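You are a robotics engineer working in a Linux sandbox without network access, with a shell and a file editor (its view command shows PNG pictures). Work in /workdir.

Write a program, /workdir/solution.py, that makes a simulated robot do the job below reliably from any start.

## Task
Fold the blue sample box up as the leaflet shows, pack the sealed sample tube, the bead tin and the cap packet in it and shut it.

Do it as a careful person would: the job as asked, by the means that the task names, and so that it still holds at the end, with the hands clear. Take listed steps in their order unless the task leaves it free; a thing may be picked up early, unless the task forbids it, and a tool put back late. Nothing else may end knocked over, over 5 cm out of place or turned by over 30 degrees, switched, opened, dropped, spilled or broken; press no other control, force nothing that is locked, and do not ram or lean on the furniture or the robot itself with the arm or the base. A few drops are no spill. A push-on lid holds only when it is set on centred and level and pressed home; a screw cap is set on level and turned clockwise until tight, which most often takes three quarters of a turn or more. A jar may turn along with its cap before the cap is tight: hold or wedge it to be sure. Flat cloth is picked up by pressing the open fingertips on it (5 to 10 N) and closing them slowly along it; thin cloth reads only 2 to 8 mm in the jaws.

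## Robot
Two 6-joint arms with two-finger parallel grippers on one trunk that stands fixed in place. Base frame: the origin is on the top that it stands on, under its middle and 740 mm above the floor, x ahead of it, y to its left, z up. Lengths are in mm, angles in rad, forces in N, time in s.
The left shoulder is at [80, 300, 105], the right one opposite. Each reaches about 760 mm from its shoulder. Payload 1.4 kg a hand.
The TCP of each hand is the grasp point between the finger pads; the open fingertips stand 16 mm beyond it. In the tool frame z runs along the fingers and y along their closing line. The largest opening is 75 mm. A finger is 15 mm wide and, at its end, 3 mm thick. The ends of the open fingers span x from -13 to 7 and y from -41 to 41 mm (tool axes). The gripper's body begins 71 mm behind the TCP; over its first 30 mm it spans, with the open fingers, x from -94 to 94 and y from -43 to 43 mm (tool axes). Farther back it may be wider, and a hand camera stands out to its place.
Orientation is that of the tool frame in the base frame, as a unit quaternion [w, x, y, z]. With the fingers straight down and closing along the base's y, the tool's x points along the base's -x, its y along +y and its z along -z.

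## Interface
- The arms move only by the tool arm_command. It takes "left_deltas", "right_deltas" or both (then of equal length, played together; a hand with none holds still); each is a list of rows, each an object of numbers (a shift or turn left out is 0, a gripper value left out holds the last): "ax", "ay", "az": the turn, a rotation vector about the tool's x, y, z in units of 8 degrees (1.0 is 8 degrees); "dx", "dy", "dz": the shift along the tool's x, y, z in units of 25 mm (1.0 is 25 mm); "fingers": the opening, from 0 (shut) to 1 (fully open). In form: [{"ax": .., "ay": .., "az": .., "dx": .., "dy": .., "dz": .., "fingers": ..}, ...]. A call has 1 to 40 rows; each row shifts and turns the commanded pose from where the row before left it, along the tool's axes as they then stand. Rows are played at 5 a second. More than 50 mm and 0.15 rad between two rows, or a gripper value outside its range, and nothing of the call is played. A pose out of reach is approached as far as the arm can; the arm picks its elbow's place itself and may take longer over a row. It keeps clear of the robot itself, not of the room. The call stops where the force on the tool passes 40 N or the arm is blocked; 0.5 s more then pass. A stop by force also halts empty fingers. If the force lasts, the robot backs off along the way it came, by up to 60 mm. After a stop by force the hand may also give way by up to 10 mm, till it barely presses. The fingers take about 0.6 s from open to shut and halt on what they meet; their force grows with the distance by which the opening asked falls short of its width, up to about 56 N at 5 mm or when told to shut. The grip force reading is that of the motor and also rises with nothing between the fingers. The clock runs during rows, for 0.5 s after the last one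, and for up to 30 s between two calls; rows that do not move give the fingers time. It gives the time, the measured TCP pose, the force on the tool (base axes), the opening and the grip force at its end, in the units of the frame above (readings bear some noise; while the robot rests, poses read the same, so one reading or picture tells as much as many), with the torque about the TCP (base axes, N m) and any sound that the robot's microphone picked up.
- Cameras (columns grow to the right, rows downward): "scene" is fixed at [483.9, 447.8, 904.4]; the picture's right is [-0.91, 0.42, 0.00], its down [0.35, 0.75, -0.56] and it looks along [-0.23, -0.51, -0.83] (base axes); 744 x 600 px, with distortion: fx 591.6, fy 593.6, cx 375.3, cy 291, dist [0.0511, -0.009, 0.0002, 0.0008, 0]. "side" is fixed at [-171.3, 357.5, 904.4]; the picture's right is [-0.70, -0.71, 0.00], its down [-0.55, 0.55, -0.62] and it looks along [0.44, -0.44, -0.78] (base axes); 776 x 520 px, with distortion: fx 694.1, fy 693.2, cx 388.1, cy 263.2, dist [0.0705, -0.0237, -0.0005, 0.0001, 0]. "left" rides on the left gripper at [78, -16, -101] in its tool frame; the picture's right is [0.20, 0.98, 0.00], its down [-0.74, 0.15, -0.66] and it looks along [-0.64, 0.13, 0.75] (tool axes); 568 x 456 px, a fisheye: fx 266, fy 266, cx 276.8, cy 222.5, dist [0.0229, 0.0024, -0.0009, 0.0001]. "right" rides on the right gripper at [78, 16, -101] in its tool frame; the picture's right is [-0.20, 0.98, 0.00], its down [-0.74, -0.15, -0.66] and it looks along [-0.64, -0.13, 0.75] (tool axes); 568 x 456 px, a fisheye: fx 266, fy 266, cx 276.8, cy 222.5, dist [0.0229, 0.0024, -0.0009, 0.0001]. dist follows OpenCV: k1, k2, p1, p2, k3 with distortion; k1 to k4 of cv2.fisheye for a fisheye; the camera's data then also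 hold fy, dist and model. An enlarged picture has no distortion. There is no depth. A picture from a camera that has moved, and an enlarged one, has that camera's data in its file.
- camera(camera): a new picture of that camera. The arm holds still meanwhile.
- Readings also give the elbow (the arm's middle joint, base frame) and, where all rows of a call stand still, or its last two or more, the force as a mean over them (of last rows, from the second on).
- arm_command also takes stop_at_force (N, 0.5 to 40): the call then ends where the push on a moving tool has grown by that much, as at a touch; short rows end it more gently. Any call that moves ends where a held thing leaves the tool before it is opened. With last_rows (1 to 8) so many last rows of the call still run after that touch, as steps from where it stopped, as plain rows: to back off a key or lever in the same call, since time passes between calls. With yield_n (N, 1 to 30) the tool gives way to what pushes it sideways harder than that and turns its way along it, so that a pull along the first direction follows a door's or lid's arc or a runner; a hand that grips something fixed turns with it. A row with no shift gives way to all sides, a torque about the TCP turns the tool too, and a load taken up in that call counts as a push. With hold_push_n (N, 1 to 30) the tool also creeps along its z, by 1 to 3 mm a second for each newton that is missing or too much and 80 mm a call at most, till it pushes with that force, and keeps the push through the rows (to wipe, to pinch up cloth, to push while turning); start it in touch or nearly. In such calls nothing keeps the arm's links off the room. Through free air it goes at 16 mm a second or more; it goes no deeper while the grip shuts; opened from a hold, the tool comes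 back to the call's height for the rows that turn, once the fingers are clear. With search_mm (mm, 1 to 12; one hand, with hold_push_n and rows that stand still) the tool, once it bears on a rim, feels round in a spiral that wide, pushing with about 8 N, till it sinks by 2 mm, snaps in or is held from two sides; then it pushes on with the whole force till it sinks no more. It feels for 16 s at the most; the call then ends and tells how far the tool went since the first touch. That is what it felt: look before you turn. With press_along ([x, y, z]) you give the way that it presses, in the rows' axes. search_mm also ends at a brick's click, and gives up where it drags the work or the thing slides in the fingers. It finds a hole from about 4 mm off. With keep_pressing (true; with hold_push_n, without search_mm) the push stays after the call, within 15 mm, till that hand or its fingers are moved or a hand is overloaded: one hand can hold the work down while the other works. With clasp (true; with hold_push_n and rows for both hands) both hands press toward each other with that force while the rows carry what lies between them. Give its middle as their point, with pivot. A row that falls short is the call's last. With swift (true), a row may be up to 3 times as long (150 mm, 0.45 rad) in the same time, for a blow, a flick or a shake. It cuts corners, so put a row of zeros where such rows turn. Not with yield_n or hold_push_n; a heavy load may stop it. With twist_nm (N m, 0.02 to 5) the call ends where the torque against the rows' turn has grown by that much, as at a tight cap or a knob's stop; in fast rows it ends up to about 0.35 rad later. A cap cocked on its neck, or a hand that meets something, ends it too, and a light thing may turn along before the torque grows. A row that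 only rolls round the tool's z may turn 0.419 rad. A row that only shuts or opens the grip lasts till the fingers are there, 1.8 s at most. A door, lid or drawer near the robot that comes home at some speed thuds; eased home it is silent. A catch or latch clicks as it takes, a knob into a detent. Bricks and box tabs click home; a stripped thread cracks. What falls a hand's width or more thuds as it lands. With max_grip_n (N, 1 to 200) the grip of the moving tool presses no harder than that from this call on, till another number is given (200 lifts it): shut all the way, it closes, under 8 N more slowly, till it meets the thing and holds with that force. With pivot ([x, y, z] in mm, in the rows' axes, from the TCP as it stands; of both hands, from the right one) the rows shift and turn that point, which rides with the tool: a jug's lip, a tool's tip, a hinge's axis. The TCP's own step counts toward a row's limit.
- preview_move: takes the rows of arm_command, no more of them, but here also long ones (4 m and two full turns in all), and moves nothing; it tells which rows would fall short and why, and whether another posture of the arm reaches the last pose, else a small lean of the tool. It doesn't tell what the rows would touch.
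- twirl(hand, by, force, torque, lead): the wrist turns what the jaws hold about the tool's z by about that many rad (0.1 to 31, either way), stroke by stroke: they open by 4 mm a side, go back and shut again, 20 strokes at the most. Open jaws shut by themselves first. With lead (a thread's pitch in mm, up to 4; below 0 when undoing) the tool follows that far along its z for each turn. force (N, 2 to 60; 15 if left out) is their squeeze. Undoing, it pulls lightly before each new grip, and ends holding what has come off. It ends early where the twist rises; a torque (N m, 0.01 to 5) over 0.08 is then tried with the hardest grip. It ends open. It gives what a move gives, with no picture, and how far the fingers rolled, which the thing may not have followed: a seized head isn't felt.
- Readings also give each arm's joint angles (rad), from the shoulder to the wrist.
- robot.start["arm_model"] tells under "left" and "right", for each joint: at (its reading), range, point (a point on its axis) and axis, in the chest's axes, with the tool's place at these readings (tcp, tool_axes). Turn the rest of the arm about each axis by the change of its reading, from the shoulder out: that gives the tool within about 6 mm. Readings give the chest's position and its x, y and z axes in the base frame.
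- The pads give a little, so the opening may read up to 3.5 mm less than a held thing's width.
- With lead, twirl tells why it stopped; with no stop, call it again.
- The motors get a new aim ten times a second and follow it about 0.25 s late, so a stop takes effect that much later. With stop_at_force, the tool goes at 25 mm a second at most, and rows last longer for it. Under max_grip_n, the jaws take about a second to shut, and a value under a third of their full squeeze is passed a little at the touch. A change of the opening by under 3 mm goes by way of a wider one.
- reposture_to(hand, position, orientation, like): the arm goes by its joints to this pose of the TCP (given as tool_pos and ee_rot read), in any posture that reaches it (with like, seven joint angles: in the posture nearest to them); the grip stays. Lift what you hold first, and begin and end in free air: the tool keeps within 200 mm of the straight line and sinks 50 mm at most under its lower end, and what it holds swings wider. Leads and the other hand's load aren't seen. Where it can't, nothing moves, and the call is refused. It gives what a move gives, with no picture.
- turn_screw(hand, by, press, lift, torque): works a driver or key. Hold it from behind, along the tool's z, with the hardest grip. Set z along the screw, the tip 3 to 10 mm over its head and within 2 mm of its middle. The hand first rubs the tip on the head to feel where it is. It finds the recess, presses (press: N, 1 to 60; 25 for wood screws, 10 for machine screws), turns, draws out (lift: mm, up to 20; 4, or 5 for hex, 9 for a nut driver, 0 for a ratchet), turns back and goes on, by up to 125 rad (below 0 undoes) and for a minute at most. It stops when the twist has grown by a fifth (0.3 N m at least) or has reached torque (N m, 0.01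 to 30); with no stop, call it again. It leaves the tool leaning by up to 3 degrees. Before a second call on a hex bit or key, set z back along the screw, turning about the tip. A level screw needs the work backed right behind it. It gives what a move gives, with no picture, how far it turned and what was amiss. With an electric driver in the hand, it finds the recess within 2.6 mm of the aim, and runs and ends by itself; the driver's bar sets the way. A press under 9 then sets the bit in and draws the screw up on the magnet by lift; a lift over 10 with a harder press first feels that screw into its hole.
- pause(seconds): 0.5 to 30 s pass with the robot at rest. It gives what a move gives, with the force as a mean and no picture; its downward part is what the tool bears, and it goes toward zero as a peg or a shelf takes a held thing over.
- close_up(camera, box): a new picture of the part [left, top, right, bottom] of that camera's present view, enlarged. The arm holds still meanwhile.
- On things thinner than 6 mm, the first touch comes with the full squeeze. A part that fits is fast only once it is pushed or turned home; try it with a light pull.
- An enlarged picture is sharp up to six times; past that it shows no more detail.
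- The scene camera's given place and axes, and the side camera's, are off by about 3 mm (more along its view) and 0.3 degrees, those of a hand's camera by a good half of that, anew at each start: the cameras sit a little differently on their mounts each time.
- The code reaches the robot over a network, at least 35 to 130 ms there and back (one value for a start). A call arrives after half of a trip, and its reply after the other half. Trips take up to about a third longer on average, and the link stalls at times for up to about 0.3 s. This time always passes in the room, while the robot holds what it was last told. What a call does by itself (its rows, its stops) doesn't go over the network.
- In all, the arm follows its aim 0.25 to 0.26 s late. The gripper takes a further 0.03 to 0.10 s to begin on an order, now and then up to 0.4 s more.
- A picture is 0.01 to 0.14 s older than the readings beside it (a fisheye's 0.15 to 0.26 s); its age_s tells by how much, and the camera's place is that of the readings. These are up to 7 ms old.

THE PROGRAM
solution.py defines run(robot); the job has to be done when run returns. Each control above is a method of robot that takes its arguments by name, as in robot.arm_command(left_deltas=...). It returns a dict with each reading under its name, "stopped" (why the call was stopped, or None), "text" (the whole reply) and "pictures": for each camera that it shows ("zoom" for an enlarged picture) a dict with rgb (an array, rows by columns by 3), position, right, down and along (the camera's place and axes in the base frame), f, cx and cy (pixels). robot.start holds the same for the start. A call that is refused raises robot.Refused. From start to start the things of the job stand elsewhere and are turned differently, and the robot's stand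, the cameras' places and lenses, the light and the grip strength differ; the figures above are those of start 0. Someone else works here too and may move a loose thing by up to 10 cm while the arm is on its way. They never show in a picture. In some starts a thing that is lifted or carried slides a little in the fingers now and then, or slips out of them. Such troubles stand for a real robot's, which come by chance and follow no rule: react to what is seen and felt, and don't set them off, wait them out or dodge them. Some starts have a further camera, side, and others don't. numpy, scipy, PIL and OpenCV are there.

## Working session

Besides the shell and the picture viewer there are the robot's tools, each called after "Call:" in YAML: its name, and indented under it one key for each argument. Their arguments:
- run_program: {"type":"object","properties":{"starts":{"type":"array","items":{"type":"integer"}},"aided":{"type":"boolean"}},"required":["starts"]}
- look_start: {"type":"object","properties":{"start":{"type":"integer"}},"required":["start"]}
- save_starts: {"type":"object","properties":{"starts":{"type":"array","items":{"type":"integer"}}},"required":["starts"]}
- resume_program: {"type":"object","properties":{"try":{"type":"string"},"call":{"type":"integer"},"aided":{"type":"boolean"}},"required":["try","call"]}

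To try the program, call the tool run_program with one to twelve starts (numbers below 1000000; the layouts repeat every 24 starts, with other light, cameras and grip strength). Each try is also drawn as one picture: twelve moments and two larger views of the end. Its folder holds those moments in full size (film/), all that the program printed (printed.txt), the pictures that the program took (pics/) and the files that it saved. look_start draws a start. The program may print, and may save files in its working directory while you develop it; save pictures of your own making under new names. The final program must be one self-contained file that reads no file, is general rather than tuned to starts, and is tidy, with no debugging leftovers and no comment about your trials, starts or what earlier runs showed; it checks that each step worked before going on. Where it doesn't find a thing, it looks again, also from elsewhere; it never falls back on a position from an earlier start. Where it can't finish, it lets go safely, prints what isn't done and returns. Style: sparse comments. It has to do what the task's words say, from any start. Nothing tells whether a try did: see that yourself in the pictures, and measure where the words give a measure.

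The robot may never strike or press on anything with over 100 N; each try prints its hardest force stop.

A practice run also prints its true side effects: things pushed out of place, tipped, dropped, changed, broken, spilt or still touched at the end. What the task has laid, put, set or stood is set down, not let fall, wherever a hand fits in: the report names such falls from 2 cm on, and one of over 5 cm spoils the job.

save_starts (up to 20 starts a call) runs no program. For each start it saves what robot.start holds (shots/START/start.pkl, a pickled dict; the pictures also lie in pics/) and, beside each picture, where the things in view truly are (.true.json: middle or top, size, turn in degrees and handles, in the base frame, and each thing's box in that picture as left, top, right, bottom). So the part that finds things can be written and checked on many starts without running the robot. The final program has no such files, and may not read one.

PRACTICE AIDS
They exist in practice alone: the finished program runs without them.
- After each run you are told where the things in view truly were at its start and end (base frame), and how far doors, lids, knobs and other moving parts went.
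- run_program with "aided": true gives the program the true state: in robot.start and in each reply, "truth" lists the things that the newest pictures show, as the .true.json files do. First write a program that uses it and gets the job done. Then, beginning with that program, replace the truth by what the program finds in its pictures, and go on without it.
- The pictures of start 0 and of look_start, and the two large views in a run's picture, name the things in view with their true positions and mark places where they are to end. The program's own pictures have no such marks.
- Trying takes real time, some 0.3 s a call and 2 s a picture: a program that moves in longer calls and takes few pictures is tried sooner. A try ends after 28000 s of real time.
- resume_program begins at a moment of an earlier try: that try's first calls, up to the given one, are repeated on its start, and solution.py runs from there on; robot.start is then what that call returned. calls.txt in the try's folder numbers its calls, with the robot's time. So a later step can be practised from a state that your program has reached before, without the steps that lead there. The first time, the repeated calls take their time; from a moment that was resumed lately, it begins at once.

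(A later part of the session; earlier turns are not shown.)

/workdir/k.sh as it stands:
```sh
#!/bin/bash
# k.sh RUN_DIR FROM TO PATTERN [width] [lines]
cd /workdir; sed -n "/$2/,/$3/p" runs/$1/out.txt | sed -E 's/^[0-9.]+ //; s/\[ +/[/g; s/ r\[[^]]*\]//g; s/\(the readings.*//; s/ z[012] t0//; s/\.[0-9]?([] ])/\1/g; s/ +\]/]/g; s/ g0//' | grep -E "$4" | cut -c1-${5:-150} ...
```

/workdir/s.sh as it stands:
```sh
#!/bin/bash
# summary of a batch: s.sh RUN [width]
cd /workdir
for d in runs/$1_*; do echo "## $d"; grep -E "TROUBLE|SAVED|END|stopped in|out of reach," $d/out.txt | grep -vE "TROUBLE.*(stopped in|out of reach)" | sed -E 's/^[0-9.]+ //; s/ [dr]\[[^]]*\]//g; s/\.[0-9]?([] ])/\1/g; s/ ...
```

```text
truly, at the start (base frame, mm): blue sample box middle [269.0, -196.0, 2.0], turned -176.0 degrees; sealed sample tube middle [282.0, 241.0, 21.0], turned -37.0 degrees; blue sample box inside top [269.0, -197.0, 3.0], turned -176.0 degrees; bead tin middle [191.0, 189.0, 18.0], turned -37.0 degrees; cap packet middle [258.0, 139.0, 18.0], turned -33.0 degrees; blue sample box left back ear middle [377.0, -279.0, 2.0], turned to 0.0 degrees (shut 90.0, open 0.0); blue sample box left lid wing middle [374.0, -368.0, 2.0], turned to 0.0 degrees (shut 90.0, open 0.0); blue sample box left side middle [372.0, -189.0, 2.0], turned to 0.0 degrees (shut 90.0, open 0.0); blue sample box back wall middle [275.0, -286.0, 2.0], turned to -0.0 degrees (shut 90.0, open 0.0); blue sample box lid middle [281.0, -372.0, 2.0], turned to 0.0 degrees (shut 90.0, open 0.0); sample board middle [251.0, 200.0, 7.0], turned -37.0 degrees; blue sample box lid flap middle [286.0, -452.0, 2.0], turned to 0.0 degrees (shut 90.0, open 0.0); blue sample box left front ear middle [365.0, -96.0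, 2.0], turned to -0.0 degrees (shut 90.0, open 0.0); blue sample box right lid wing middle [188.0, -380.0, 2.0], turned to 0.0 degrees (shut 90.0, open 0.0); blue sample box right back ear middle [172.0, -292.0, 2.0], turned to 0.0 degrees (shut 90.0, open 0.0); blue sample box front wall middle [263.0, -105.0, 2.0], turned to -0.0 degrees (shut 90.0, open 0.0)
truly, at the end (base frame, mm): blue sample box middle [297.0, -109.0, 2.0], turned -179.0 degrees; sealed sample tube middle [296.0, -144.0, 16.0], turned -179.0 degrees; blue sample box inside top [297.0, -111.0, 3.0], turned -179.0 degrees; bead tin middle [327.0, -90.0, 13.0], turned -154.0 degrees; cap packet middle [263.0, -88.0, 13.0], turned -90.0 degrees; blue sample box lid middle [299.0, -257.0, 74.0], turned to 2.5 degrees (shut 90.0, open 0.0); blue sample box lid flap middle [300.0, -301.0, 135.0], turned to 54.8 degrees (shut 90.0, open 0.0); blue sample box right lid wing middle [223.0, -249.0, 88.0], turned to 93.5 degrees (shut 90.0, open 0.0); blue sample box left lid wing middle [375.0, -247.0, 88.0], turned to 94.0 degrees (shut 90.0, open 0.0); blue sample box back wall middle [298.0, -194.0, 16.0], turned to 41.1 degrees (shut 90.0, open 0.0); blue sample box right back ear middle [241.0, -175.0, 23.0], turned to 90.7 degrees (shut 90.0, open 0.0); blue sample box left back ear middle [356.0, -173.0, 23.0], turned to 91.9 degrees (shut 90.0, open 0.0); loose chain link middle [253.0, -350.0, -193.0], turned 94.0 degrees; green wiping cloth middle [242.0, -618.0, 19.0], its own corners [[267.0, -687.0, 1.0], [330.0, -607.0, 19.0], [292.0, -580.0, 19.0], [179.0, -700.0, 1.0]], 28% lying open; blue sample box right side middle [216.0, -110.0, 23.0], turned to 88.9 degrees (shut 90.0, open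 0.0); blue sample box left side middle [379.0, -108.0, 23.0], turned to 88.9 degrees (shut 90.0, open 0.0)
truly, parts that move: blue sample box left back ear turns from 90 (shut) to 0 (open) degrees: 0 at the start, -20.7 to 162.4 on the way, 91.9 at the end; blue sample box left lid wing turns from 90 (shut) to 0 (open) degrees: 0 at the start, 0 to 162 on the way, 94 at the end; blue sample box left side turns from 90 (shut) to 0 (open) degrees: 0 at the start, 0 to 143.5 on the way, 88.9 at the end; blue sample box back wall turns from 90 (shut) to 0 (open) degrees: -0 at the start, -0.3 to 88.2 on the way, 41.1 at the end; blue sample box lid turns from 90 (shut) to 0 (open) degrees: 0 at the start, -0.2 to 2.9 on the way, 2.5 at the end; blue sample box lid flap turns from 90 (shut) to 0 (open) degrees: 0 at the start, 0 to 97.3 on the way, 54.8 at the end; blue sample box left front ear turns from 90 (shut) to 0 (open) degrees: -0 at the start, -20.8 to 148.5 on the way, 89.5 at the end; blue sample box right lid wing turns from 90 (shut) to 0 (open) degrees: 0 at the start, 0 to 161.8 on the way, 93.5 at the end

start 87: the program crashed; ended at 995 s after 517 calls; force stops 4, the hardest at 43 N; side effects: none; picture: runs/081_start87/film.png
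truly, at the start (base frame, mm): blue sample box middle [297.0, -230.0, 2.0], turned -141.0 degrees; sealed sample tube middle [279.0, 116.0, 21.0], turned -93.0 degrees; blue sample box inside top [298.0, -232.0, 3.0], turned -141.0 degrees; bead tin middle [186.0, 164.0, 18.0], turned -93.0 degrees; cap packet middle [181.0, 80.0, 18.0], turned -89.0 degrees; blue sample box back wall middle [354.0, -301.0, 2.0], turned to -0.0 degrees (shut 90.0, open 0.0); blue sample box lid middle [408.0, -367.0, 2.0], turned to -0.0 degrees (shut 90.0, open 0.0); blue sample box left back ear middle [433.0, -235.0, 2.0], turned to 0.0 degrees (shut 90.0, open 0.0); blue sample box left lid wing middle [482.0, -310.0, 2.0], turned to 0.0 degrees (shut 90.0, open 0.0); blue sample box left side middle [376.0, -165.0, 2.0], turned to 0.0 degrees (shut 90.0, open 0.0); blue sample box right back ear middle [274.0, -365.0, 2.0], turned to 0.0 degrees (shut 90.0, open 0.0); blue sample box right lid wing middle [338.0, -428.0, 2.0], turned to 0.0 degrees (shut 90.0, open 0.0); blue sample box lid flap middle [459.0, -429.0, 2.0], turned to 0.0 degrees (shut 90.0, open 0.0); blue sample box right side middle [217.0, -296.0, 2.0], turned to 0.0 degrees (shut 90.0, open 0.0); blue sample box front wall middle [239.0, -160.0, 2.0], turned to -0.0 degrees (shut 90.0, open 0.0); blue sample box left front ear middle [317.0, -93.0, 2.0], turned to -0.0 degrees (shut 90.0, open 0.0)
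truly, at the end (base frame, mm): blue sample box middle [335.0, -182.0, 2.0], turned 165.0 degrees; sealed sample tube middle [323.0, -210.0, 16.0], turned 164.0 degrees; blue sample box inside top [335.0, -183.0, 3.0], turned 165.0 degrees; bead tin middle [375.0, -170.0, 13.0], turned -137.0 degrees; cap packet middle [312.0, -157.0, 13.0], turned -106.0 degrees; blue sample box lid flap middle [287.0, -363.0, 138.0], turned to 56.5 degrees (shut 90.0, open 0.0); blue sample box lid middle [298.0, -322.0, 76.0], turned to 1.2 degrees (shut 90.0, open 0.0); blue sample box right lid wing middle [228.0, -294.0, 90.0], turned to 97.9 degrees (shut 90.0, open 0.0); blue sample box left lid wing middle [373.0, -333.0, 90.0], turned to 96.5 degrees (shut 90.0, open 0.0); blue sample box back wall middle [313.0, -263.0, 16.0], turned to 43.6 degrees (shut 90.0, open 0.0); blue sample box right back ear middle [263.0, -230.0, 23.0], turned to 90.1 degrees (shut 90.0, open 0.0); short black tube middle [161.0, 530.0, 63.0], turned 90.0 degrees; blue sample box left back ear middle [374.0, -260.0, 23.0], turned to 90.4 degrees (shut 90.0, open 0.0); short silver tube middle [103.0, 530.0, 63.0], turned 90.0 degrees; blue sample box right side middle [256.0, -160.0, 23.0], turned to 88.7 degrees (shut 90.0, open 0.0); blue sample box left side middle [415.0, -203.0, 23.0], turned to 88.7 degrees (shut 90.0, open 0.0)
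truly, parts that move: blue sample box back wall turns from 90 (shut) to 0 (open) degrees: -0 at the start, -0.5 to 90.6 on the way, 43.6 at the end; blue sample box lid turns from 90 (shut) to 0 (open) degrees: -0 at the start, -0.2 to 1.3 on the way, 1.2 at the end; blue sample box left back ear turns from 90 (shut) to 0 (open) degrees: 0 at the start, -11.3 to 159.6 on the way, 90.4 at the end; blue sample box left lid wing turns from 90 (shut) to 0 (open) degrees: 0 at the start, -0.6 to 167.7 on the way, 96.5 at the end; blue sample box left side turns from 90 (shut) to 0 (open) degrees: 0 at the start, 0 to 139.8 on the way, 88.7 at the end; blue sample box right back ear turns from 90 (shut) to 0 (open) degrees: 0 at the start, -18.9 to 158.7 on the way, 90.1 at the end; blue sample box right lid wing turns from 90 (shut) to 0 (open) degrees: 0 at the start, 0 to 168.8 on the way, 97.9 at the end; blue sample box lid flap turns from 90 (shut) to 0 (open) degrees: 0 at the start, 0 to 100.7 on the way, 56.5 at the end
Traceback (most recent call last):
  File "solution.py", line 2051, in run
    try: steps(job, *ALL)
         ~~~~~^^^^^^^^^^^
  File "solution.py", line 2002, in steps
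    job.persist(step); save(job, name)
    ~~~~~~~~~~~^^^^^^
  File "solution.py", line 1358, in persist
    self.look((self.overlook(middle), "scene", "side"), (10, 10, 4))
    ~~~~~~~~~^^^^^^^^^^^^^^^^^^^^^^^^^^^^^^^^^^^^^^^^^^^^^^^^^^^^^^^
  File "solution.py", line 2027, in look
    try: return _look(job, cameras, moved)
                ~~~~~^^^^^^^^^^^^^^^^^^^^^
  File "solution.py", line 1326, in look
    raise Trouble("the box is not to be seen")
<run_path>.Trouble: the box is not to be seen

start 89: the program ran to its end; ended at 1008 s after 531 calls; force stops 8, the hardest at 48 N; side effects: none; picture: runs/081_start89/film.png
truly, at the start (base frame, mm): blue sample box middle [221.0, -198.0, 2.0], turned -155.0 degrees; sealed sample tube middle [272.0, 154.0, 21.0], turned -95.0 degrees; blue sample box inside top [222.0, -200.0, 3.0], turned -155.0 degrees; bead tin middle [180.0, 203.0, 18.0], turned -95.0 degrees; cap packet middle [173.0, 120.0, 18.0], turned -91.0 degrees; blue sample box left lid wing middle [381.0, -321.0, 2.0], turned to 0.0 degrees (shut 90.0, open 0.0); blue sample box left back ear middle [352.0, -236.0, 2.0], turned to 0.0 degrees (shut 90.0, open 0.0); blue sample box lid middle [296.0, -358.0, 2.0], turned to 0.0 degrees (shut 90.0, open 0.0); blue sample box back wall middle [260.0, -280.0, 2.0], turned to -0.0 degrees (shut 90.0, open 0.0); blue sample box lid flap middle [331.0, -431.0, 2.0], turned to 0.0 degrees (shut 90.0, open 0.0); blue sample box left side middle [314.0, -154.0, 2.0], turned to 0.0 degrees (shut 90.0, open 0.0); blue sample box right lid wing middle [213.0, -400.0, 2.0], turned to 0.0 degrees (shut 90.0, open 0.0); sample board middle [221.0, 158.0, 7.0], turned -95.0 degrees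; blue sample box right back ear middle [166.0, -324.0, 2.0], turned to 0.0 degrees (shut 90.0, open 0.0); blue sample box left front ear middle [275.0, -70.0, 2.0], turned to -0.0 degrees (shut 90.0, open 0.0); blue sample box right side middle [128.0, -242.0, 2.0], turned to 0.0 degrees (shut 90.0, open 0.0)
truly, at the end (base frame, mm): blue sample box middle [321.0, -115.0, 2.0], turned -180.0 degrees; sealed sample tube middle [320.0, -147.0, 16.0], turned 180.0 degrees; blue sample box inside top [321.0, -117.0, 3.0], turned -180.0 degrees; bead tin middle [351.0, -96.0, 13.0], turned -95.0 degrees; cap packet middle [287.0, -95.0, 13.0], turned -89.0 degrees; blue sample box wall top middle [321.0, -49.0, 45.0], turned to 80.4 degrees (shut 90.0, open 0.0); blue sample box front wall middle [321.0, -46.0, 23.0], turned to 89.4 degrees (shut 90.0, open 0.0); blue sample box inner wall middle [321.0, -53.0, 24.0], turned to 98.6 degrees (shut 90.0, open 0.0); blue sample box lid middle [322.0, -261.0, 76.0], turned to 3.0 degrees (shut 90.0, open 0.0); blue sample box lid flap middle [322.0, -303.0, 138.0], turned to 55.0 degrees (shut 90.0, open 0.0); blue sample box left side middle [403.0, -115.0, 23.0], turned to 88.6 degrees (shut 90.0, open 0.0); blue sample box right lid wing middle [247.0, -252.0, 89.0], turned to 99.0 degrees (shut 90.0, open 0.0); blue sample box right side middle [239.0, -116.0, 23.0], turned to 88.6 degrees (shut 90.0, open 0.0); blue sample box left lid wing middle [396.0, -252.0, 89.0], turned to 97.4 degrees (shut 90.0, open 0.0); blue sample box back wall middle [321.0, -201.0, 16.0], turned to 42.3 degrees (shut 90.0, open 0.0); blue sample box left back ear middle [379.0, -181.0, 24.0], turned to 89.5 degrees (shut 90.0, open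 0.0)
truly, parts that move: blue sample box left lid wing turns from 90 (shut) to 0 (open) degrees: 0 at the start, 0 to 168.6 on the way, 97.4 at the end; blue sample box left back ear turns from 90 (shut) to 0 (open) degrees: 0 at the start, -21 to 158.1 on the way, 89.5 at the end; blue sample box lid turns from 90 (shut) to 0 (open) degrees: 0 at the start, -0.1 to 3.2 on the way, 3 at the end; blue sample box back wall turns from 90 (shut) to 0 (open) degrees: -0 at the start, -0.3 to 89.6 on the way, 42.3 at the end; blue sample box lid flap turns from 90 (shut) to 0 (open) degrees: 0 at the start, 0 to 98.5 on the way, 55 at the end; blue sample box left side turns from 90 (shut) to 0 (open) degrees: 0 at the start, 0 to 143.6 on the way, 88.6 at the end; blue sample box right lid wing turns from 90 (shut) to 0 (open) degrees: 0 at the start, 0 to 169.8 on the way, 99 at the end; blue sample box right back ear turns from 90 (shut) to 0 (open) degrees: 0 at the start, -16.6 to 160.1 on the way, 90.7 at the end

start 92: the program crashed; ended at 1099 s after 573 calls; force stops 5, the hardest at 40 N; side effects: none; picture: runs/081_start92/film.png
truly, at the start (base frame, mm): blue sample box middle [228.0, -243.0, 2.0], turned -142.0 degrees; sealed sample tube middle [283.0, 31.0, 21.0], turned -111.0 degrees; blue sample box inside top [229.0, -244.0, 3.0], turned -142.0 degrees; bead tin middle [209.0, 104.0, 18.0], turned -111.0 degrees; cap packet middle [179.0, 26.0, 18.0], turned -107.0 degrees; blue sample box left lid wing middle [412.0, -326.0, 2.0], turned to 0.0 degrees (shut 90.0, open 0.0); blue sample box left back ear middle [365.0, -250.0, 2.0], turned to 0.0 degrees (shut 90.0, open 0.0); blue sample box lid middle [337.0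, -382.0, 2.0], turned to 0.0 degrees (shut 90.0, open 0.0); blue sample box back wall middle [284.0, -314.0, 2.0], turned to -0.0 degrees (shut 90.0, open 0.0); blue sample box lid flap middle [387.0, -445.0, 2.0], turned to 0.0 degrees (shut 90.0, open 0.0); blue sample box left side middle [309.0, -179.0, 2.0], turned to 0.0 degrees (shut 90.0, open 0.0); blue sample box right lid wing middle [266.0, -441.0, 2.0], turned to 0.0 degrees (shut 90.0, open 0.0); blue sample box right back ear middle [203.0, -377.0, 2.0], turned to 0.0 degrees (shut 90.0, open 0.0); blue sample box left front ear middle [252.0, -106.0, 2.0], turned to -0.0 degrees (shut 90.0, open 0.0); blue sample box right side middle [147.0, -307.0, 2.0], turned to 0.0 degrees (shut 90.0, open 0.0); blue sample box front wall middle [172.0, -172.0, 2.0], turned to -0.0 degrees (shut 90.0, open 0.0)
truly, at the end (base frame, mm): blue sample box middle [330.0, -185.0, 2.0], turned 167.0 degrees; sealed sample tube middle [324.0, -216.0, 16.0], turned 166.0 degrees; blue sample box inside top [330.0, -187.0, 3.0], turned 167.0 degrees; bead tin middle [364.0, -175.0, 13.0], turned 176.0 degrees; cap packet middle [304.0, -155.0, 13.0], turned -103.0 degrees; blue sample box lid flap middle [274.0, -427.0, 39.0], turned to 43.8 degrees (shut 90.0, open 0.0); blue sample box right lid wing middle [218.0, -339.0, 32.0], turned to 97.3 degrees (shut 90.0, open 0.0); blue sample box lid middle [291.0, -356.0, 16.0], turned to 1.5 degrees (shut 90.0, open 0.0); blue sample box left lid wing middle [364.0, -373.0, 32.0], turned to 97.2 degrees (shut 90.0, open 0.0); blue sample box back wall middle [310.0, -273.0, 4.0], turned to 7.0 degrees (shut 90.0, open 0.0); blue sample box right back ear middle [260.0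, -235.0, 23.0], turned to 91.6 degrees (shut 90.0, open 0.0); short black tube middle [161.0, 530.0, 63.0], turned 90.0 degrees; blue sample box left back ear middle [372.0, -261.0, 23.0], turned to 92.5 degrees (shut 90.0, open 0.0); short silver tube middle [103.0, 530.0, 63.0], turned 90.0 degrees; blue sample box right side middle [251.0, -166.0, 23.0], turned to 89.0 degrees (shut 90.0, open 0.0); blue sample box left side middle [410.0, -203.0, 23.0], turned to 89.0 degrees (shut 90.0, open 0.0)
truly, parts that move: blue sample box left lid wing turns from 90 (shut) to 0 (open) degrees: 0 at the start, 0 to 168.4 on the way, 97.2 at the end; blue sample box left back ear turns from 90 (shut) to 0 (open) degrees: 0 at the start, -15.9 to 161.6 on the way, 92.5 at the end; blue sample box lid turns from 90 (shut) to 0 (open) degrees: 0 at the start, -0.7 to 4.4 on the way, 1.5 at the end; blue sample box back wall turns from 90 (shut) to 0 (open) degrees: -0 at the start, -0.5 to 90.7 on the way, 7 at the end; blue sample box lid flap turns from 90 (shut) to 0 (open) degrees: 0 at the start, 0 to 96.9 on the way, 43.8 at the end; blue sample box left side turns from 90 (shut) to 0 (open) degrees: 0 at the start, 0 to 141.7 on the way, 89 at the end; blue sample box right lid wing turns from 90 (shut) to 0 (open) degrees: 0 at the start, 0 to 167.9 on the way, 97.3 at the end; blue sample box right back ear turns from 90 (shut) to 0 (open) degrees: 0 at the start, -20.1 to 160.2 on the way, 91.6 at the end
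Traceback (most recent call last):
  File "solution.py", line 2051, in run
    try: steps(job, *ALL)
         ~~~~~^^^^^^^^^^^
  File "solution.py", line 2002, in steps
    job.persist(step); save(job, name)
    ~~~~~~~~~~~^^^^^^
  File "solution.py", line 1358, in persist
    self.look((self.overlook(middle), "scene", "side"), (10, 10, 4))
    ~~~~~~~~~^^^^^^^^^^^^^^^^^^^^^^^^^^^^^^^^^^^^^^^^^^^^^^^^^^^^^^^
  File "solution.py", line 2027, in look
    try: return _look(job, cameras, moved)
                ~~~~~^^^^^^^^^^^^^^^^^^^^^
  File "solution.py", line 1326, in look
    raise Trouble("the box is not to be seen")
<run_path>.Trouble: the box is not to be seen
```

```bash
cd /workdir && ./s.sh 081 110 | head -150
```

```text
## runs/081_start72
survey:23 raise_sides:98 turn_ears:153 curl_front:218 roll_front:236 
#320 stroke:1522 |r [78 187 -0] o69  STOP row 2 40N
raise_wings:359 raise_flap:398 raise_back:419 pack:491 
#496 shut:1894 |r [6 242 27] o57 |l [-1 -104 50] F[0 0 0] o0 g39  STOP row 4 40N
#511 shut:1894 |r [1 246 27] o57 |l [0 -105 53] F[-1 1 -1] o0 g43  STOP row 3 40N
#526 shut:1894 |r [7 241 26] o57 |l [-1 -100 54] F[0 0 0] o0 g39  STOP row 4 40N
#541 shut:1894 |r [4 246 27] o57 |l [-0 -107 53] F[0 0 0] o0 g43  STOP row 3 40N
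#556 shut:1894 |r [2 242 27] o57 |l [1 -106 54] F[0 1 -1] o0 g43  STOP row 3 40N
## runs/081_start73
survey:23 raise_sides:102 turn_ears:158 curl_front:189 roll_front:208 
#230 stroke:1522 |l [80 185 -0] o63 g3  STOP row 4 40N
#257 stroke:1526 |l [77 187 0] o63  STOP row 2 40N
#288 stroke:1522 |l [-81 185 0] o68 g2  STOP row 2 40N
#303 stroke:1522 |l [-83 186 0 ] o65 g4  STOP row 4 40N
#317 stroke:1522 |l [-81 186 0 ] o65 g6  STOP row 4 40N
raise_wings:349 
#354 stroke:1522 |l [0 244 0] o67  STOP row 3 40N
raise_flap:395 raise_back:416 
TROUBLE pack the sample tube is not to be seen
TROUBLE pack the sample tube is not to be seen
TROUBLE pack the sample tube is not to be seen
TROUBLE pack the sample tube is not to be seen
TROUBLE pack the sample tube is not to be seen
## runs/081_start74
survey:23 raise_sides:91 turn_ears:146 
#165 curl_front:1630 |l [-21 -142 23] o45  STOP row 3 40N
curl_front:193 roll_front:221 raise_wings:291 raise_flap:323 raise_back:344 pack:456 
#461 shut:1894 |r [3 238 26] o58 |l [-0 -105 55] F[-1 1 -1] o0 g37  STOP row 3 40N
#472 shut:1889 |r [2 248 26] o57  STOP row 23 40N
#485 shut:1894 |r [5 243 25] o58 |l [1 -102 51] F[-1 1 0] o0 g39  STOP row 3 40N
#500 shut:1894 |r [6 241 25] o58 |l [-0 -103 53 ] F[0 2 -1] o0 g38  STOP row 3 40N
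#515 shut:1894 |r [5 248 26 ] o57 |l [0 -103 52] F[0 0 -1] o0 g39  STOP row 3 43N
## runs/081_start75
survey:23 
TROUBLE raise_sides the box has been moved
TROUBLE raise_sides the box has been moved
raise_sides:202 turn_ears:257 
#276 curl_front:1630 |r [-10 -150 24] o44  STOP row 3 40N
curl_front:327 roll_front:361 raise_wings:596 raise_flap:659 raise_back:680 pack:755 
#760 shut:1894 |l [-0 236 24] o58 |r [-2 -101 50] F[0 0 0] o0 g46  STOP row 3 40N
#775 shut:1894 |l [1 242 24] o57 |r [-0 -102 55] F[1 1 0] o0 g47  STOP row 3 40N
#790 shut:1894 |l [-3 246 24] o57 |r [-2 -103 52] F[-1 0 -1] o0 g46  STOP row 3 40N
#805 shut:1894 |l [-2 247 25 ] o57 |r [-2 -103 54 ] F[2 0 0] o0 g41  STOP row 3 40N
#820 shut:1894 |l [-1 245 25] o58 |r [0 -100 52] F[1 1 0] o0 g45  STOP row 3 40N
## runs/081_start76
survey:23 
#32 drag:1425 |l [29 86 5] o74  STOP row 4 40N
#134 stroke:1537 |l [-70 -0 0] o63 side-=60  STOP row 3 40N
raise_sides:145 turn_ears:200 
#219 curl_front:1630 |r [-10 -149 22 ] o44  STOP row 3 40N
curl_front:268 roll_front:297 raise_wings:414 raise_flap:459 raise_back:482 pack:548 
#553 shut:1894 |l [0 241 21] o58 |r [-1 -102 52] F[0 0 1] o0 g40  STOP row 3 40N
#566 shut:1889 |l [-0 247 22] o58  STOP row 23 40N
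#581 shut:1894 |l [1 224 20] o57 |r [-1 -95 48 ] F[1 0 0] o0 g42  STOP row 4 40N
#598 shut:1894 |l [-0 233 20] o57 |r [-1 -98 50] F[0 1 0] o0 g45  STOP row 4 40N
#615 shut:1894 |l [0 235 20] o57 |r [-2 -99 49] F[1 1 -1] o0 g45  STOP row 4 40N
## runs/081_start77
survey:23 
#52 stroke:1537 |r [76 -19 1] o69  STOP row 3 40N
raise_sides:115 turn_ears:170 curl_front:226 roll_front:253 
#359 stroke:1522 |r [86 183 -0] o61 g3  STOP row 4 40N
#374 stroke:1522 |r [86 187 -0] o63 g4  STOP row 4 40N
#399 stroke:1522 |r [79 187 -0 ] o64  STOP row 4 40N
#406 stroke:1522 |r [80 186 0] o66  STOP row 4 40N
TROUBLE raise_wings the panel wing+ does not stay up
raise_wings:436 raise_flap:473 raise_back:494 pack:558 
#563 shut:1894 |r [1 245 24] o57 |l [-0 -100 52 ] F[0 0 0] o0 g42  STOP row 3 40N
#580 shut:1894 |r [2 245 25] o58 |l [-1 -101 53] F[1 -1 -1] o0 g41  STOP row 3 40N
#597 shut:1894 |r [-0 244 24] o57 |l [-1 -100 48] F[1 -1 0] o0 g42  STOP row 3 40N
#614 shut:1894 |r [-0 244 25] o57 |l [-2 -103 53 ] F[-2 -1 -1] o0 g41  STOP row 3 40N
#631 shut:1894 |r [3 243 25] o58 |l [0 -104 52] F[1 0 0] o0 g41  STOP row 3 40N
## runs/081_start78
survey:23 raise_sides:97 turn_ears:152 
#171 curl_front:1630 |l [10 -141 23] o44  STOP row 3 40N
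#187 curl_front:1630 |l [9 -149 23] o44  STOP row 3 40N
curl_front:216 roll_front:230 
TROUBLE raise_wings the panel wing- does not stay up
#361 stroke:1522 |r [82 185 0] o64 g2  STOP row 4 40N
raise_wings:381 raise_flap:413 raise_back:436 
TROUBLE pack the bead tin does not stay in the box
TROUBLE pack the bead tin does not stay in the box
TROUBLE pack the bead tin does not stay in the box
TROUBLE pack the bead tin does not stay in the box
TROUBLE pack the bead tin does not stay in the box
## runs/081_start80
survey:23 raise_sides:113 turn_ears:175 curl_front:266 roll_front:289 
#351 stroke:1522 |r [85 182 0] o64 g7  STOP row 4 40N
#366 stroke:1522 |r [82 185 0 ] o66 g6  STOP row 4 40N
raise_wings:394 raise_flap:431 raise_back:452 pack:503 
#508 shut:1894 |r [2 233 26 ] o58 |l [1 -104 50] F[-1 0 0] o0 g45  STOP row 4 40N
#525 shut:1894 |r [2 243 27] o58 |l [1 -103 56] F[-1 1 0] o0 g45  STOP row 3 40N
#538 shut:1889 |r [-1 244 26] o58  STOP row 25 40N
#553 shut:1894 |r [1 241 26] o58 |l [0 -104 54] F[0 0 0] o0 g45  STOP row 3 40N
#570 shut:1894 |r [2 241 26] o58 |l [2 -103 53] F[0 0 -1] o0 g45  STOP row 3 40N
## runs/081_start81
survey:23 
#54 stroke:1537 |r [-55 2 12] o30 side-=113  STOP row 18 41N
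#86 stroke:1542 |r [92 1 17] o39 side+=29  STOP row 1 40N
#102 stroke:1537 |r [70 0 0] o63 side+=61  STOP row 3 40N
raise_sides:113 turn_ears:168 
#187 curl_front:1630 |l [7 -149 24] o45  STOP row 3 40N
#203 curl_front:1630 |l [7 -142 24] o45  STOP row 3 40N
curl_front:232 roll_front:261 
#285 stroke:1522 |r [81 186 -0] o61 g4  STOP row 4 40N
#292 stroke:1522 |r [79 187 0] o62 g3  STOP row 4 40N
raise_wings:393 raise_flap:433 raise_back:456 pack:519 
#524 shut:1894 |r [-1 243 24 ] o57 |l [3 -102 47] F[-2 1 0] o0 g39  STOP row 3 40N
#541 shut:1894 |r [-2 243 24 ] o57 |l [-1 -100 51] F[-1 1 0] o0 g39  STOP row 3 40N
#558 shut:1894 |r [0 243 24] o57 |l [1 -102 50] F[0 0 0] o0 g37  STOP row 3 40N
#575 shut:1894 |r [-2 245 24] o57 |l [0 -102 50] F[-1 1 0] o0 g38  STOP row 4 40N
#588 shut:1889 |r [0 250 24] o57  STOP row 21 40N
## runs/081_start87
survey:23 
#28 stroke:1522 |r [95 -2 3] o66 g1  STOP row 3 43N
#51 stroke:1522 |r [91 -0 2] o68  STOP row 3 40N
#100 stroke:1537 |r [-64 1 7] o52 g1 side-=86  STOP row 9 40N
raise_sides:111 turn_ears:166 curl_front:216 roll_front:232 raise_wings:341 raise_flap:377 raise_back:398 pack:446 
#451 shut:1894 |r [1 238 25] o58 |l [1 -101 50] F[0 -1 1] o0 g46  STOP row 3 40N
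  File "solution.py", line 1326, in look
    raise Trouble("the box is not to be seen")
<run_path>.Trouble: the box is not to be seen
## runs/081_start89
survey:23 
#53 stroke:1537 |r [-57 3 12] o35 side-=109  STOP row 15 48N
raise_sides:106 turn_ears:161 curl_front:198 roll_front:220 
#292 stroke:1522 |r [81 185 -1] o67 g2  STOP row 4 40N
#342 stroke:1526 |r [84 186 -0] o58 g1 wing+=34  STOP row 4 40N
raise_wings:363 raise_flap:400 raise_back:421 pack:470 
#475 shut:1894 |r [-3 232 23] o57 |l [2 -100 48] F[1 1 0] o0 g41  STOP row 4 40N
#486 shut:1889 |r [-2 246 25] o58  STOP row 24 40N
#501 shut:1894 |r [-1 236 24] o58 |l [2 -102 50] F[-2 0 0] o0 g41  STOP row 4 40N
#516 shut:1894 |r [-3 237 24] o57 |l [0 -104 52] F[0 1 -1] o0 g41  STOP row 3 40N
#531 shut:1894 |r [-2 237 25] o57 |l [-0 -101 51] F[-1 0 0] o0 g40  STOP row 4 40N
## runs/081_start92
survey:23 raise_sides:104 turn_ears:172 curl_front:237 roll_front:276 
#289 stroke:1522 |r [-82 186 0] o62  STOP row 4 40N
#328 stroke:1522 |r [87 183 1] o65 g1  STOP row 4 40N
raise_wings:366 raise_flap:402 raise_back:423 pack:471 
#476 shut:1894 |r [0 240 25] o58 |l [-2 -101 50] F[0 0 -1] o0 g43  STOP row 3 40N
#491 shut:1894 |r [3 239 24] o58 |l [-0 -101 55] F[1 0 -1] o0 g44  STOP row 4 40N
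#506 shut:1894 |r [0 243 24] o58 |l [-2 -102 54 ] F[0 0 -1] o0 g44  STOP row 3 40N
TROUBLE shut the box is not to be seen
  File "solution.py", line 1326, in look
    raise Trouble("the box is not to be seen")
<run_path>.Trouble: the box is not to be seen
04:30:47
```

```bash
cd /workdir && ./k.sh 081_start72 "===== shut" "END" "." 200 24; ./k.sh 080_start55 "===== shut" "END" "." 220 16
```

```text
===== shut
station [('back', 1, -20), ('front', -1, 20)] 0.9s [309 -138  180] margin 0.20 crowd 0
#492 shut:1889 |r [1 248 25] d[1 2 3] F[1 2 6] o57  
#493 shut:1889 |l [0 -109 56] d[0 -2 0] F[0 -1 1] o0 g40  
   seen ri,le 0.76 bare 0.03 [312 -138  181]  !!place [304.0, -142]
#496 shut:1894 |r [6 242 27] d[0 0 0] F[0 3 3] o57 |l [-1 -104 50] d[0 0 0] F[0 0 0] o0 g39  ['stopped in row 4 (right hand): the force on the tool passed its limit at 40 N 
TROUBLE shut stopped in row 4 (right hand): the force on the tool passed its limit at 40 N 
#497 withdraw:1340 |l [16 -148 77] d[0 0 0] F[1 0 -1] o0 g39  
#498 withdraw:1340 |r [22 277 74] d[0 0 0] F[0 1 0] o57  
#499 park:1239 |l [-9 -564 161] d[-2 -0 1] F[1 1 0] o75  
#500 park:1239 |r [15 286 159] d[0 0 -0] F[-1 1 1] o75  
#501 overlook:1286 |r [51 43 124] d[0 -0 -0] F[0 0 0] o75  
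   seen ri,sc,si 0.81 bare 0.18 [308 -137  180]  !flap 65(57)
   seen ri,sc,si 0.81 bare 0.18 [308 -137  180]  !flap 65(57)
   seen ri,sc,si,sc,si 0.00 bare 0.15 [312 -274  178]  !flap 65(57) !!place [304.0, -142]
   scan back 36..90 -> 33 true 42 lid 20..92 -> 17 true 4
   seen ri,sc,si,sc,si 0.70 bare 0.11 [309  -137  180] 
station [('back', 1, -20), ('front', -1, 20)] 1.0s [309  -137  180] margin 0.21 crowd 0
#507 shut:1889 |r [-3 251 26] d[-3 4 7] F[3 13 16] o57  
#508 shut:1889 |l [-0 -108 55] d[-0 -1 -0] F[-1 0 1] o0 g43  
   seen ri,le 0.83 bare 0.03 [309 -135  181]  !lid 8(4)
#511 shut:1894 |r [1 246 27] d[0 0 0] F[0 0 2] o57 |l [0 -105 53] d[0 0 0] F[-1 1 -1] o0 g43  ['stopped in row 3 (right hand): the force on the tool passed its limit at 40 N 
TROUBLE shut stopped in row 3 (right hand): the force on the tool passed its limit at 40 N 
#512 withdraw:1340 |l [16 -150 79] d[0 0 0] F[0 0 -1] o0 g43  
===== shut
station [('back', 1, 0), ('front', 1, 20)] 1.9s [313 -97  180] margin 0.10 crowd 0
#427 shut:1836 |r [-0 232 38] d[-0 -1 0] F[-1 0 -1] o58  
#428 shut:1836 |l [-2 -105 58] d[-2 1 2] F[-1 0 0] o0 g39  
   seen ri,le 0.00 bare 0.03 [313 -97  180]  !lid 18(24)
   seen ri,le 0.00 bare 0.03 [313 -97  180]  !lid 18(24)
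   seen ri,le,sc,si 0.48 bare 0.05 [313 -104  179]  !lid 19(24)
#433 shut:1841 |r [0 162 39] d[0 -1 0] F[-1 0 -1] o58 |l [-1 -83 37] d[-1 0 2] F[-1 0 0] o0 g39  
#434 shut:1841 |r [-0 44 50] d[-0 -1 0] F[0 0 1] o58 |l [-1 -72 37] d[-1 0 1] F[0 -1 2] o0 g38 box 315 -104 180 tube [1 31 16] -1 t2 tin [-36 -25  13] 32 t0 packet [27 -28  13] 90 t0 back=91 lid=65  
#435 shut:1841 |r [-0 44 50] d[-0 -1 1] F[-1 1 0] o58 |l [-0 -72 88] d[-0 0 3] F[1 0 0] o36 g0  
#436 shut:1841 |r [-1 43 44] d[-1 0 0] F[-2 1 1] o58 |l [-1 -67 35] d[-1 0 1] F[0 0 0] o36 g0 box 317 -104 179 tube [-1 29 16] -2 t7 tin [-38 -25  13] 31 t0 packet [25 -29  13] 89 t0 flap=91 lid=84 back=86 hind+=90  
#437 shut:1841 |r [-0 43 43] d[-0 0 0] F[-1 -1 1] o58 |l [0 -46 82] d[0 1 1] F[0 1 0] o0 g38 box 317 -103 179  
#438 shut:1841 |r [-0 51 47] d[-0 1 -1] F[0 -1 0] o58 |l [-0 -48 47] d[-0 -0 0] F[1 0 1] o0 g39 box 317 -96 179 tube [-1 22 16] -1 t1 tin [-38 -34  13] 32 t0 packet [26 -36  13] 89 t0 flap=86 lid=94  
#439 shut:1841 |r [-0 86 85] d[-0 1 -3] F[0 0 0] o58 |l [-0 -47 116] d[-0 0 0] F[2 0 0] o0 g38  
#440 wait  
   seen ri,le,sc,si 0.90 bare 0.17 [312  -98  179]  !flap 65(86) !hind+ 94(89)
```

```bash
cd /workdir && diff src_080/f_strokes.py src/f_strokes.py; diff src_080/g_fold.py src/g_fold.py | head -60; ./k.sh 081_start72 "===== raise_back" "===== pack" "." 200 30 | grep -E "raise_back|scan|wait"; ./k.sh 080_start55 "===== raise_back" "===== pack" "." 200 30 | grep -E "raise_back|scan|wait"
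```

```text
184,185c184,185
<         (-215, 90, 0), (-215, 40, 0), (-195, 9, 0), (-140, 10, 0), (-122, 36, 0), (-95, 42, 1), (-55, 26, 1), (-30, 21, 2),
<         (-19, 28, 3), (-10, 33, 4), (-2, 34, 7), (-2, 34, 7))]
---
>         (-215, 90, 0), (-215, 40, 0), (-195, 9, 0), (-140, 10, 0), (-122, 36, 0), (-98, 48, 1), (-76, 60, 1), (-62, 70, 1),
>         (-50, 74, 1), (-45, 55, 1), (-39, 36, 1), (-29, 22, 2), (-19, 28, 3), (-10, 33, 4), (-2, 34, 7), (-2, 34, 7))]
227c227
<         for side in SIDES:
---
>         for side, out in zip(SIDES, (1, -1)):
231c231
<                         yield Pose(vec(int(side[-1] + "1") * 81.5, y * flip, height), tool(-Z, flip * Y), 0)
---
>                         yield Pose(vec(out * 81.5, y * flip, height), turn(Y, 3 * out) @ tool(-Z, flip * Y), 0)
331a332,333
>             if crease.name in WINGS:
>                 self.move(hand, [poses[-1].opened(poses[-1].opening - 9)] * 3, max_grip_n=12)
390a393,405
>     def draw_along(self, hand, poses):
>         """Follows the poses no faster than the card lets the finger, pulling harder where it sticks."""
>         poses, pull, last = self.rig.on_box(*poses), 0, -np.inf
>         way = unit((poses[-1].p - poses[0].p) * (1, 1, 0))
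>         for _ in range(16):
>             now = self.rig.actual(hand).p @ way
>             pull = 0 if now > last + 9 else min(pull + 4 * (now < last + 4), 16)
>             ahead = [pose for pose in poses if pose.p @ way > now + 6]
>             goal, last = (ahead or poses[-1:])[0], now
>             self.rig.go(hand, goal._replace(load=goal.load + np.r_[pull * way, 0, 0, 0]), speed=45)
>             if not ahead:
>                 return
> 
393,394c408,409
<         for _ in range(3):
<             if self.belief["rim"] + min(self.belief["front"], 26) > 77:
---
>         for attempt in range(4):
>             if self.belief["rim"] > 60 and self.belief["front"] < 29 or attempt > 1 and self.belief["rim"] > 50:
411c426
<             self.move(hand, down, speed=45)
---
>             self.draw_along(hand, down)
420c435
<     def roll_front(self):
---
>     def roll_over(self):
422,443c437,471
<         for _ in range(3):
<             self.right_sides()
<             plans, rest = {}, self.belief["front"] if self.belief["front"] > 30 else min(self.belief["front"], 17)
<             for crease in (Crease("front", 9, flip, lean) for lean in (0, 15, -15) for flip in (1, -1)):
<                 start, up, over, pinch = front_roll(crease, rest)
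<                 plans[crease] = {self.near: [hold[0], hold[2]], hand: [*start, up[-1], over[2], pinch, pinch.shifted(50 * Z)]}
<             start, up, over, pinch = front_roll(self.station(plans, squared=True), rest)
<             self.hold_down(self.near, hold)
<             self.travel(hand, start[0], 110)
<             self.look((hand,))
<             self.doubt = {"front": (5, 60, 89), "inner": (0, 50, 96)}
<             self.move(hand, start, speed=100)
<             self.move(hand, up, speed=70)
<             self.rig.heard = ""
<             self.move(hand, over, speed=60)
<             # the tabs drop into their slots as the pinch eases
<             for opening in (9.2, 8.4, 10, 9.2):
<                 if "click" not in self.rig.heard:
<                     self.move(hand, [pinch.opened(5)] * 2 + [pinch] * 3 + [pinch.opened(opening)] * 5)
<             self.move(hand, [pinch.opened(30)] * 2 + [pinch.opened(60)] * 2 + [pinch.opened(60).shifted(55 * Z)], speed=90)
===== raise_back
#405 raise_back:1702 |r [16 271 53] d[1 0 4] F[1 0 1] o29  
#412 raise_back:1706 |r [15 232 126] d[0 0 -1] F[0 -1 -1] o29 box 307 -124 -179 back=12  
#413 raise_back:1707 |r [5 71 35] d[5 -1 0] F[-2 6 0] o0 g42 box 307 -125 -179 back=91 lid=4  
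#414 wait  
#415 raise_back:1709 |r [3 200 63] d[3 -0 2] F[1 -1 0] o0 g42 back=44  
   scan back 0..66 -> 42 true nan lid 0..42 -> 6 true 4
SAVED raise_back call 419 box 307 -126 -179 rim=81 inner=98 front=89 fore-=90 fore+=90 lid=4 flap=57 side-=89 wing+=85 side+=89 wing-=94 
===== raise_back
#328 raise_back:1669 |r [16 270 52] d[0 4 0] F[0 0 1] o30  
#335 raise_back:1673 |r [14 229 126] d[-1 2 -1] F[-1 -1 0] o30 box 315 -99 -179 back=11  
#336 raise_back:1674 |r [-2 131 40] d[0 0 0] F[1 0 -1] o0 box 318 -94 -179 lid=38 back=19  ['stopped in row 23 (right hand): the force on the tool passed its limit at 42 N 
TROUBLE raise_back stopped in row 23 (right hand): the force on the tool passed its limit at 42 N 
   scan back 0..66 -> 18 true 9 lid 0..42 -> 12 true 24
```

```bash
cd /workdir && for d in runs/081_* runs/080_*; do echo -n "$(basename $d): "; sed -n '/===== raise_wings/,/SAVED raise_wings/p' $d/out.txt | grep -E "scan|stopped in" | sed -E 's/.*scan wing(.) [-0-9]+\.\.[0-9]+ -> ([-0-9]+) true ([-0-9]+).*/\1\2(\3)/; s/.*stopped in.*/B/' | tr '\n' ' '; echo; done
```

```text
081_start72: -10(7) -21(19) -28(27) -28(27) -32(30) -61(60) -89(94) +13(10) B +11(10) +23(21) +27(25) +67(65) +85(85) 
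081_start73: +10(9) +27(25) B +29(25) +33(30) +36(35) B +38(35) +50(48) +89(97) B -1(1) -10(9) B -10(9) -28(27) B -27(27) -35(34) -52(51) -89(97) 
081_start74: -9(8) -30(29) -57(55) -89(92) +12(9) +46(44) +89(97) 
081_start75: +8(8) +31(30) +54(52) +89(89) -7(7) -8(8) -9(8) -10(10) -29(28) -33(32) -48(46) -44(45) -46(46) -42(44) -46(46) -45(44) -48(46) -49(47) -50(48) -60(60) -75(69) -89(94) 
081_start76: +8(7) +22(20) +26(24) +26(26) +58(57) +89(96) -11(10) -31(30) -30(29) -34(33) -52(50) -82(80) -89(98) 
081_start77: -10(8) -24(23) -26(25) -28(27) -27(26) -27(27) -28(27) -64(63) -89(98) B +1(1) +12(9) B +6(9) +26(24) +35(33) B +36(33) B +35(33) +50(48) +88(89) 
081_start78: -4(4) -8(8) -27(25) -28(27) -28(27) -28(27) -28(27) -29(27) -57(57) -84(99) +11(8) +23(21) +34(34) B +37(34) +48(47) +88(86) 
081_start80: -8(7) -14(14) -18(17) -64(62) -88(99) B +1(0) +10(9) B +8(9) +34(32) +54(52) +89(95) 
081_start81: +14(8) +36(34) B +36(34) B +37(35) +49(47) +63(62) -7(7) -20(19) -21(21) -42(41) +89(94) -50(48) -89(94) 
081_start87: -1(0) -2(1) -1(1) -10(8) -26(25) -29(28) -55(53) -89(97) +13(9) +33(33) +51(50) +89(98) 
081_start89: -10(8) -27(26) -26(26) -28(27) -56(54) -89(98) +14(9) B +13(9) +20(17) +20(18) +25(23) +29(26) +27(27) B +30(27) +56(54) +89(99) 
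081_start92: -11(8) B -11(9) -35(34) -50(49) -89(98) B +2(1) +13(9) +31(29) +59(58) +89(97) 
080_start48: -10(8) -30(28) -59(57) -83(83) B +0(0) +7(6) +17(16) +22(20) +29(27) +60(58) +83(82) 
080_start51: +1(0) +9(8) +31(29) +55(53) +89(92) B -1(1) -10(9) -33(32) B -34(32) -52(51) -73(72) -85(84) 
080_start53: -9(7) -18(20) -23(22) -84(82) B +0(1) +9(9) B +8(9) +24(23) B +24(23) +24(27) +32(33) B +36(33) +51(49) +84(79) +89(88) -89(92) 
080_start54: 
080_start55: B +1(0) +12(9) +26(25) +32(32) +51(50) +82(80) +87(88) -11(10) -48(53) -85(86) 
080_start58: +13(9) +30(30) +36(35) +49(48) +84(82) -12(10) -35(34) -49(48) -83(86) 
080_start59: +14(9) B +11(9) +28(27) +67(65) +89(91) B -1(1) -10(9) -35(34) -47(49) -83(84) 
080_start60: -11(9) -21(22) -39(39) -50(48) -89(89) B +1(1) +11(9) +31(27) +63(61) +86(86) 
080_start65: 
080_start67: -12(9) -35(33) -51(50) -85(87) +11(9) +34(32) B +35(32) +53(51) +85(85) 
080_start69: +11(8) B +8(8) +36(34) +49(48) +86(86) -7(8) -31(30) -53(52) -86(86) 
080_start70: -7(5) -3(4) -10(8) -9(10) -33(31) -52(51) -89(86) +12(7) +7(7) +10(9) +24(23) +25(22) +39(36) +50(48) +83(76) +88(86) 
```

```bash
cd /workdir && diff src_080/g_fold.py src/g_fold.py | sed -n '60,200p' | grep -vE "^>" | head -30; diff src_080/d_rig.py src/d_rig.py; diff src_080/a_kin.py src/a_kin.py; diff src_080/c_belief.py src/c_belief.py; ./k.sh 081_start78 "===== raise_wings" "SAVED raise_wings" "stroke|scan|station|wait" 170 200 | sed -n '18,62p'
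```

```text
<             self.move(hand, [pinch.opened(30)] * 2 + [pinch.opened(60)] * 2 + [pinch.opened(60).shifted(55 * Z)], speed=90)
<             self.let_go(self.near, hold)
<             if "click" in self.rig.heard:
---
446a475
448c477
<             self.look((hand, self.near, "scene", "side"))
---
23c23
<         self.moved, self.adrift, self.heard = set(), set(), ""
---
>         self.moved, self.adrift, self.clicked = set(), set(), False
87c87
<             self.heard += "".join(re.findall("heard: .*", text))
---
>             self.listen()
155c155,159
<         self.reply = self.robot.pause(seconds=float(np.clip(seconds, 0.5, 30)))
---
>         self.reply = self.robot.pause(seconds=seconds)
>         self.listen()
> 
>     def listen(self):
>         self.clicked |= bool(re.search("heard: .*click", self.reply["text"]))
#252 stroke:1526 |r [-60 193 7] d[4 7 -8] F[-8 1 9] o39 g4 box 283 -63 178 wing-=51  
#253 stroke:1542 |r [-73 192 53] d[6 6 -1] F[1 1 0] o74 box 276 -62 177 wing-=25  
   scan wing- 2..48 -> 27 true 25
#256 stroke:1515 |r [-70 194 11] d[7 8 -1] F[-2 1 0] o74  
#257 stroke:1516 |r [-70 195 -1] d[6 9 -3] F[4 -4 22] o74  
#258 stroke:1522 |r [-76 195 -3] d[-3 9 -4] F[-2 -2 23] o57 g9 box 278 -62 177  
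#259 stroke:1526 |r [-71 194 3] d[-2 8 -5] F[-3 1 19] o50 g8 wing-=53  
#260 wait  
#261 stroke:1542 |r [-71 192 54] d[5 6 -0] F[1 1 -1] o74 box 273 -61 176 wing-=27  
   scan wing- 20..89 -> 28 true 27
#264 stroke:1515 |r [-71 194 12] d[5 8 -0] F[1 0 0] o74  
#265 stroke:1516 |r [-70 194 -1] d[6 8 -3] F[4 -4 24] o74  
#266 stroke:1522 |r [-76 195 -3] d[-3 9 -4] F[-1 -3 22] o57 g8 box 274 -62 177  
#267 stroke:1526 |r [-71 194 2] d[-2 8 -5] F[-4 -1 19] o50 g7 wing-=53  
#268 wait  
#269 stroke:1542 |r [-72 192 53] d[5 6 -1] F[1 1 0] o75 box 269 -61 176 wing-=27  
   scan wing- 21..89 -> 28 true 27
#272 stroke:1515 |r [-70 195 13] d[6 9 1] F[0 0 0] o75  
#273 stroke:1516 |r [-70 194 -1] d[6 8 -2] F[3 -3 23] o74  
#274 stroke:1522 |r [-76 195 -2] d[-3 9 -3] F[-2 -1 23] o58 g9 box 271 -61 176  
#275 stroke:1526 |r [-72 194 2] d[-2 8 -4] F[-3 -1 22] o49 g8 wing-=52  
#276 wait  
#277 stroke:1542 |r [-71 192 53] d[5 6 -1] F[0 0 0] o75 box 266 -61 175 wing-=27  
   scan wing- 22..89 -> 28 true 27
#280 stroke:1515 |r [-69 194 12] d[7 8 0] F[1 0 -1] o75  
#281 stroke:1516 |r [-69 194 -0] d[7 8 -2] F[4 -4 24] o74  
#282 stroke:1522 |r [-76 195 -2] d[-3 9 -3] F[1 -3 23] o56 g4 box 267 -61 176  
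#283 stroke:1526 |r [-71 194 2] d[-1 8 -4] F[-3 0 19] o49 g8 wing-=50  
#284 wait  
#285 stroke:1542 |r [-71 192 54] d[5 6 -0] F[1 0 -1] o74 box 263 -61 175 wing-=27  
   scan wing- 22..89 -> 28 true 27
#288 stroke:1515 |r [-70 193 12] d[7 7 0] F[-1 0 1] o74  
#289 stroke:1516 |r [-69 194 -1] d[7 8 -3] F[3 -4 21] o74  
#290 stroke:1522 |r [-76 194 -3] d[-3 8 -4] F[-1 -3 22] o56 g6 box 264 -61 175  
#291 stroke:1526 |r [-72 193 2] d[-2 7 -4] F[-3 -1 20] o50 g7 wing-=51  
#292 wait  
#293 stroke:1542 |r [-71 192 54] d[5 6 -0] F[1 1 -1] o75 box 258 -60 175 wing-=27  
   scan wing- 22..89 -> 29 true 27
station ['wing-', 0, -1] 0.1s [257 -60 174] margin 0.17 crowd 0
#304 stroke:1515 |r [-76 185 14] d[0 -0 1] F[0 0 1] o75  
#305 stroke:1516 |r [-76 186 -1] d[0 0 -2] F[3 0 18] o74  
#306 stroke:1522 |r [-80 186 -1] d[-6 0 -2] F[0 -1 22] o65 g5 box 262 -61 175  
#307 stroke:1526 |r [-72 186 2] d[-2 0 -5] F[-1 -1 20] o57 g8 wing-=54  
#308 stroke:1526 |r [-71 186 4] d[-3 0 -4] F[-2 0 19] o54 g7 wing-=63  
#309 stroke:1526 |r [-65 187 4] d[0 1 -5] F[-1 -2 17] o42 g1 wing-=88  
```

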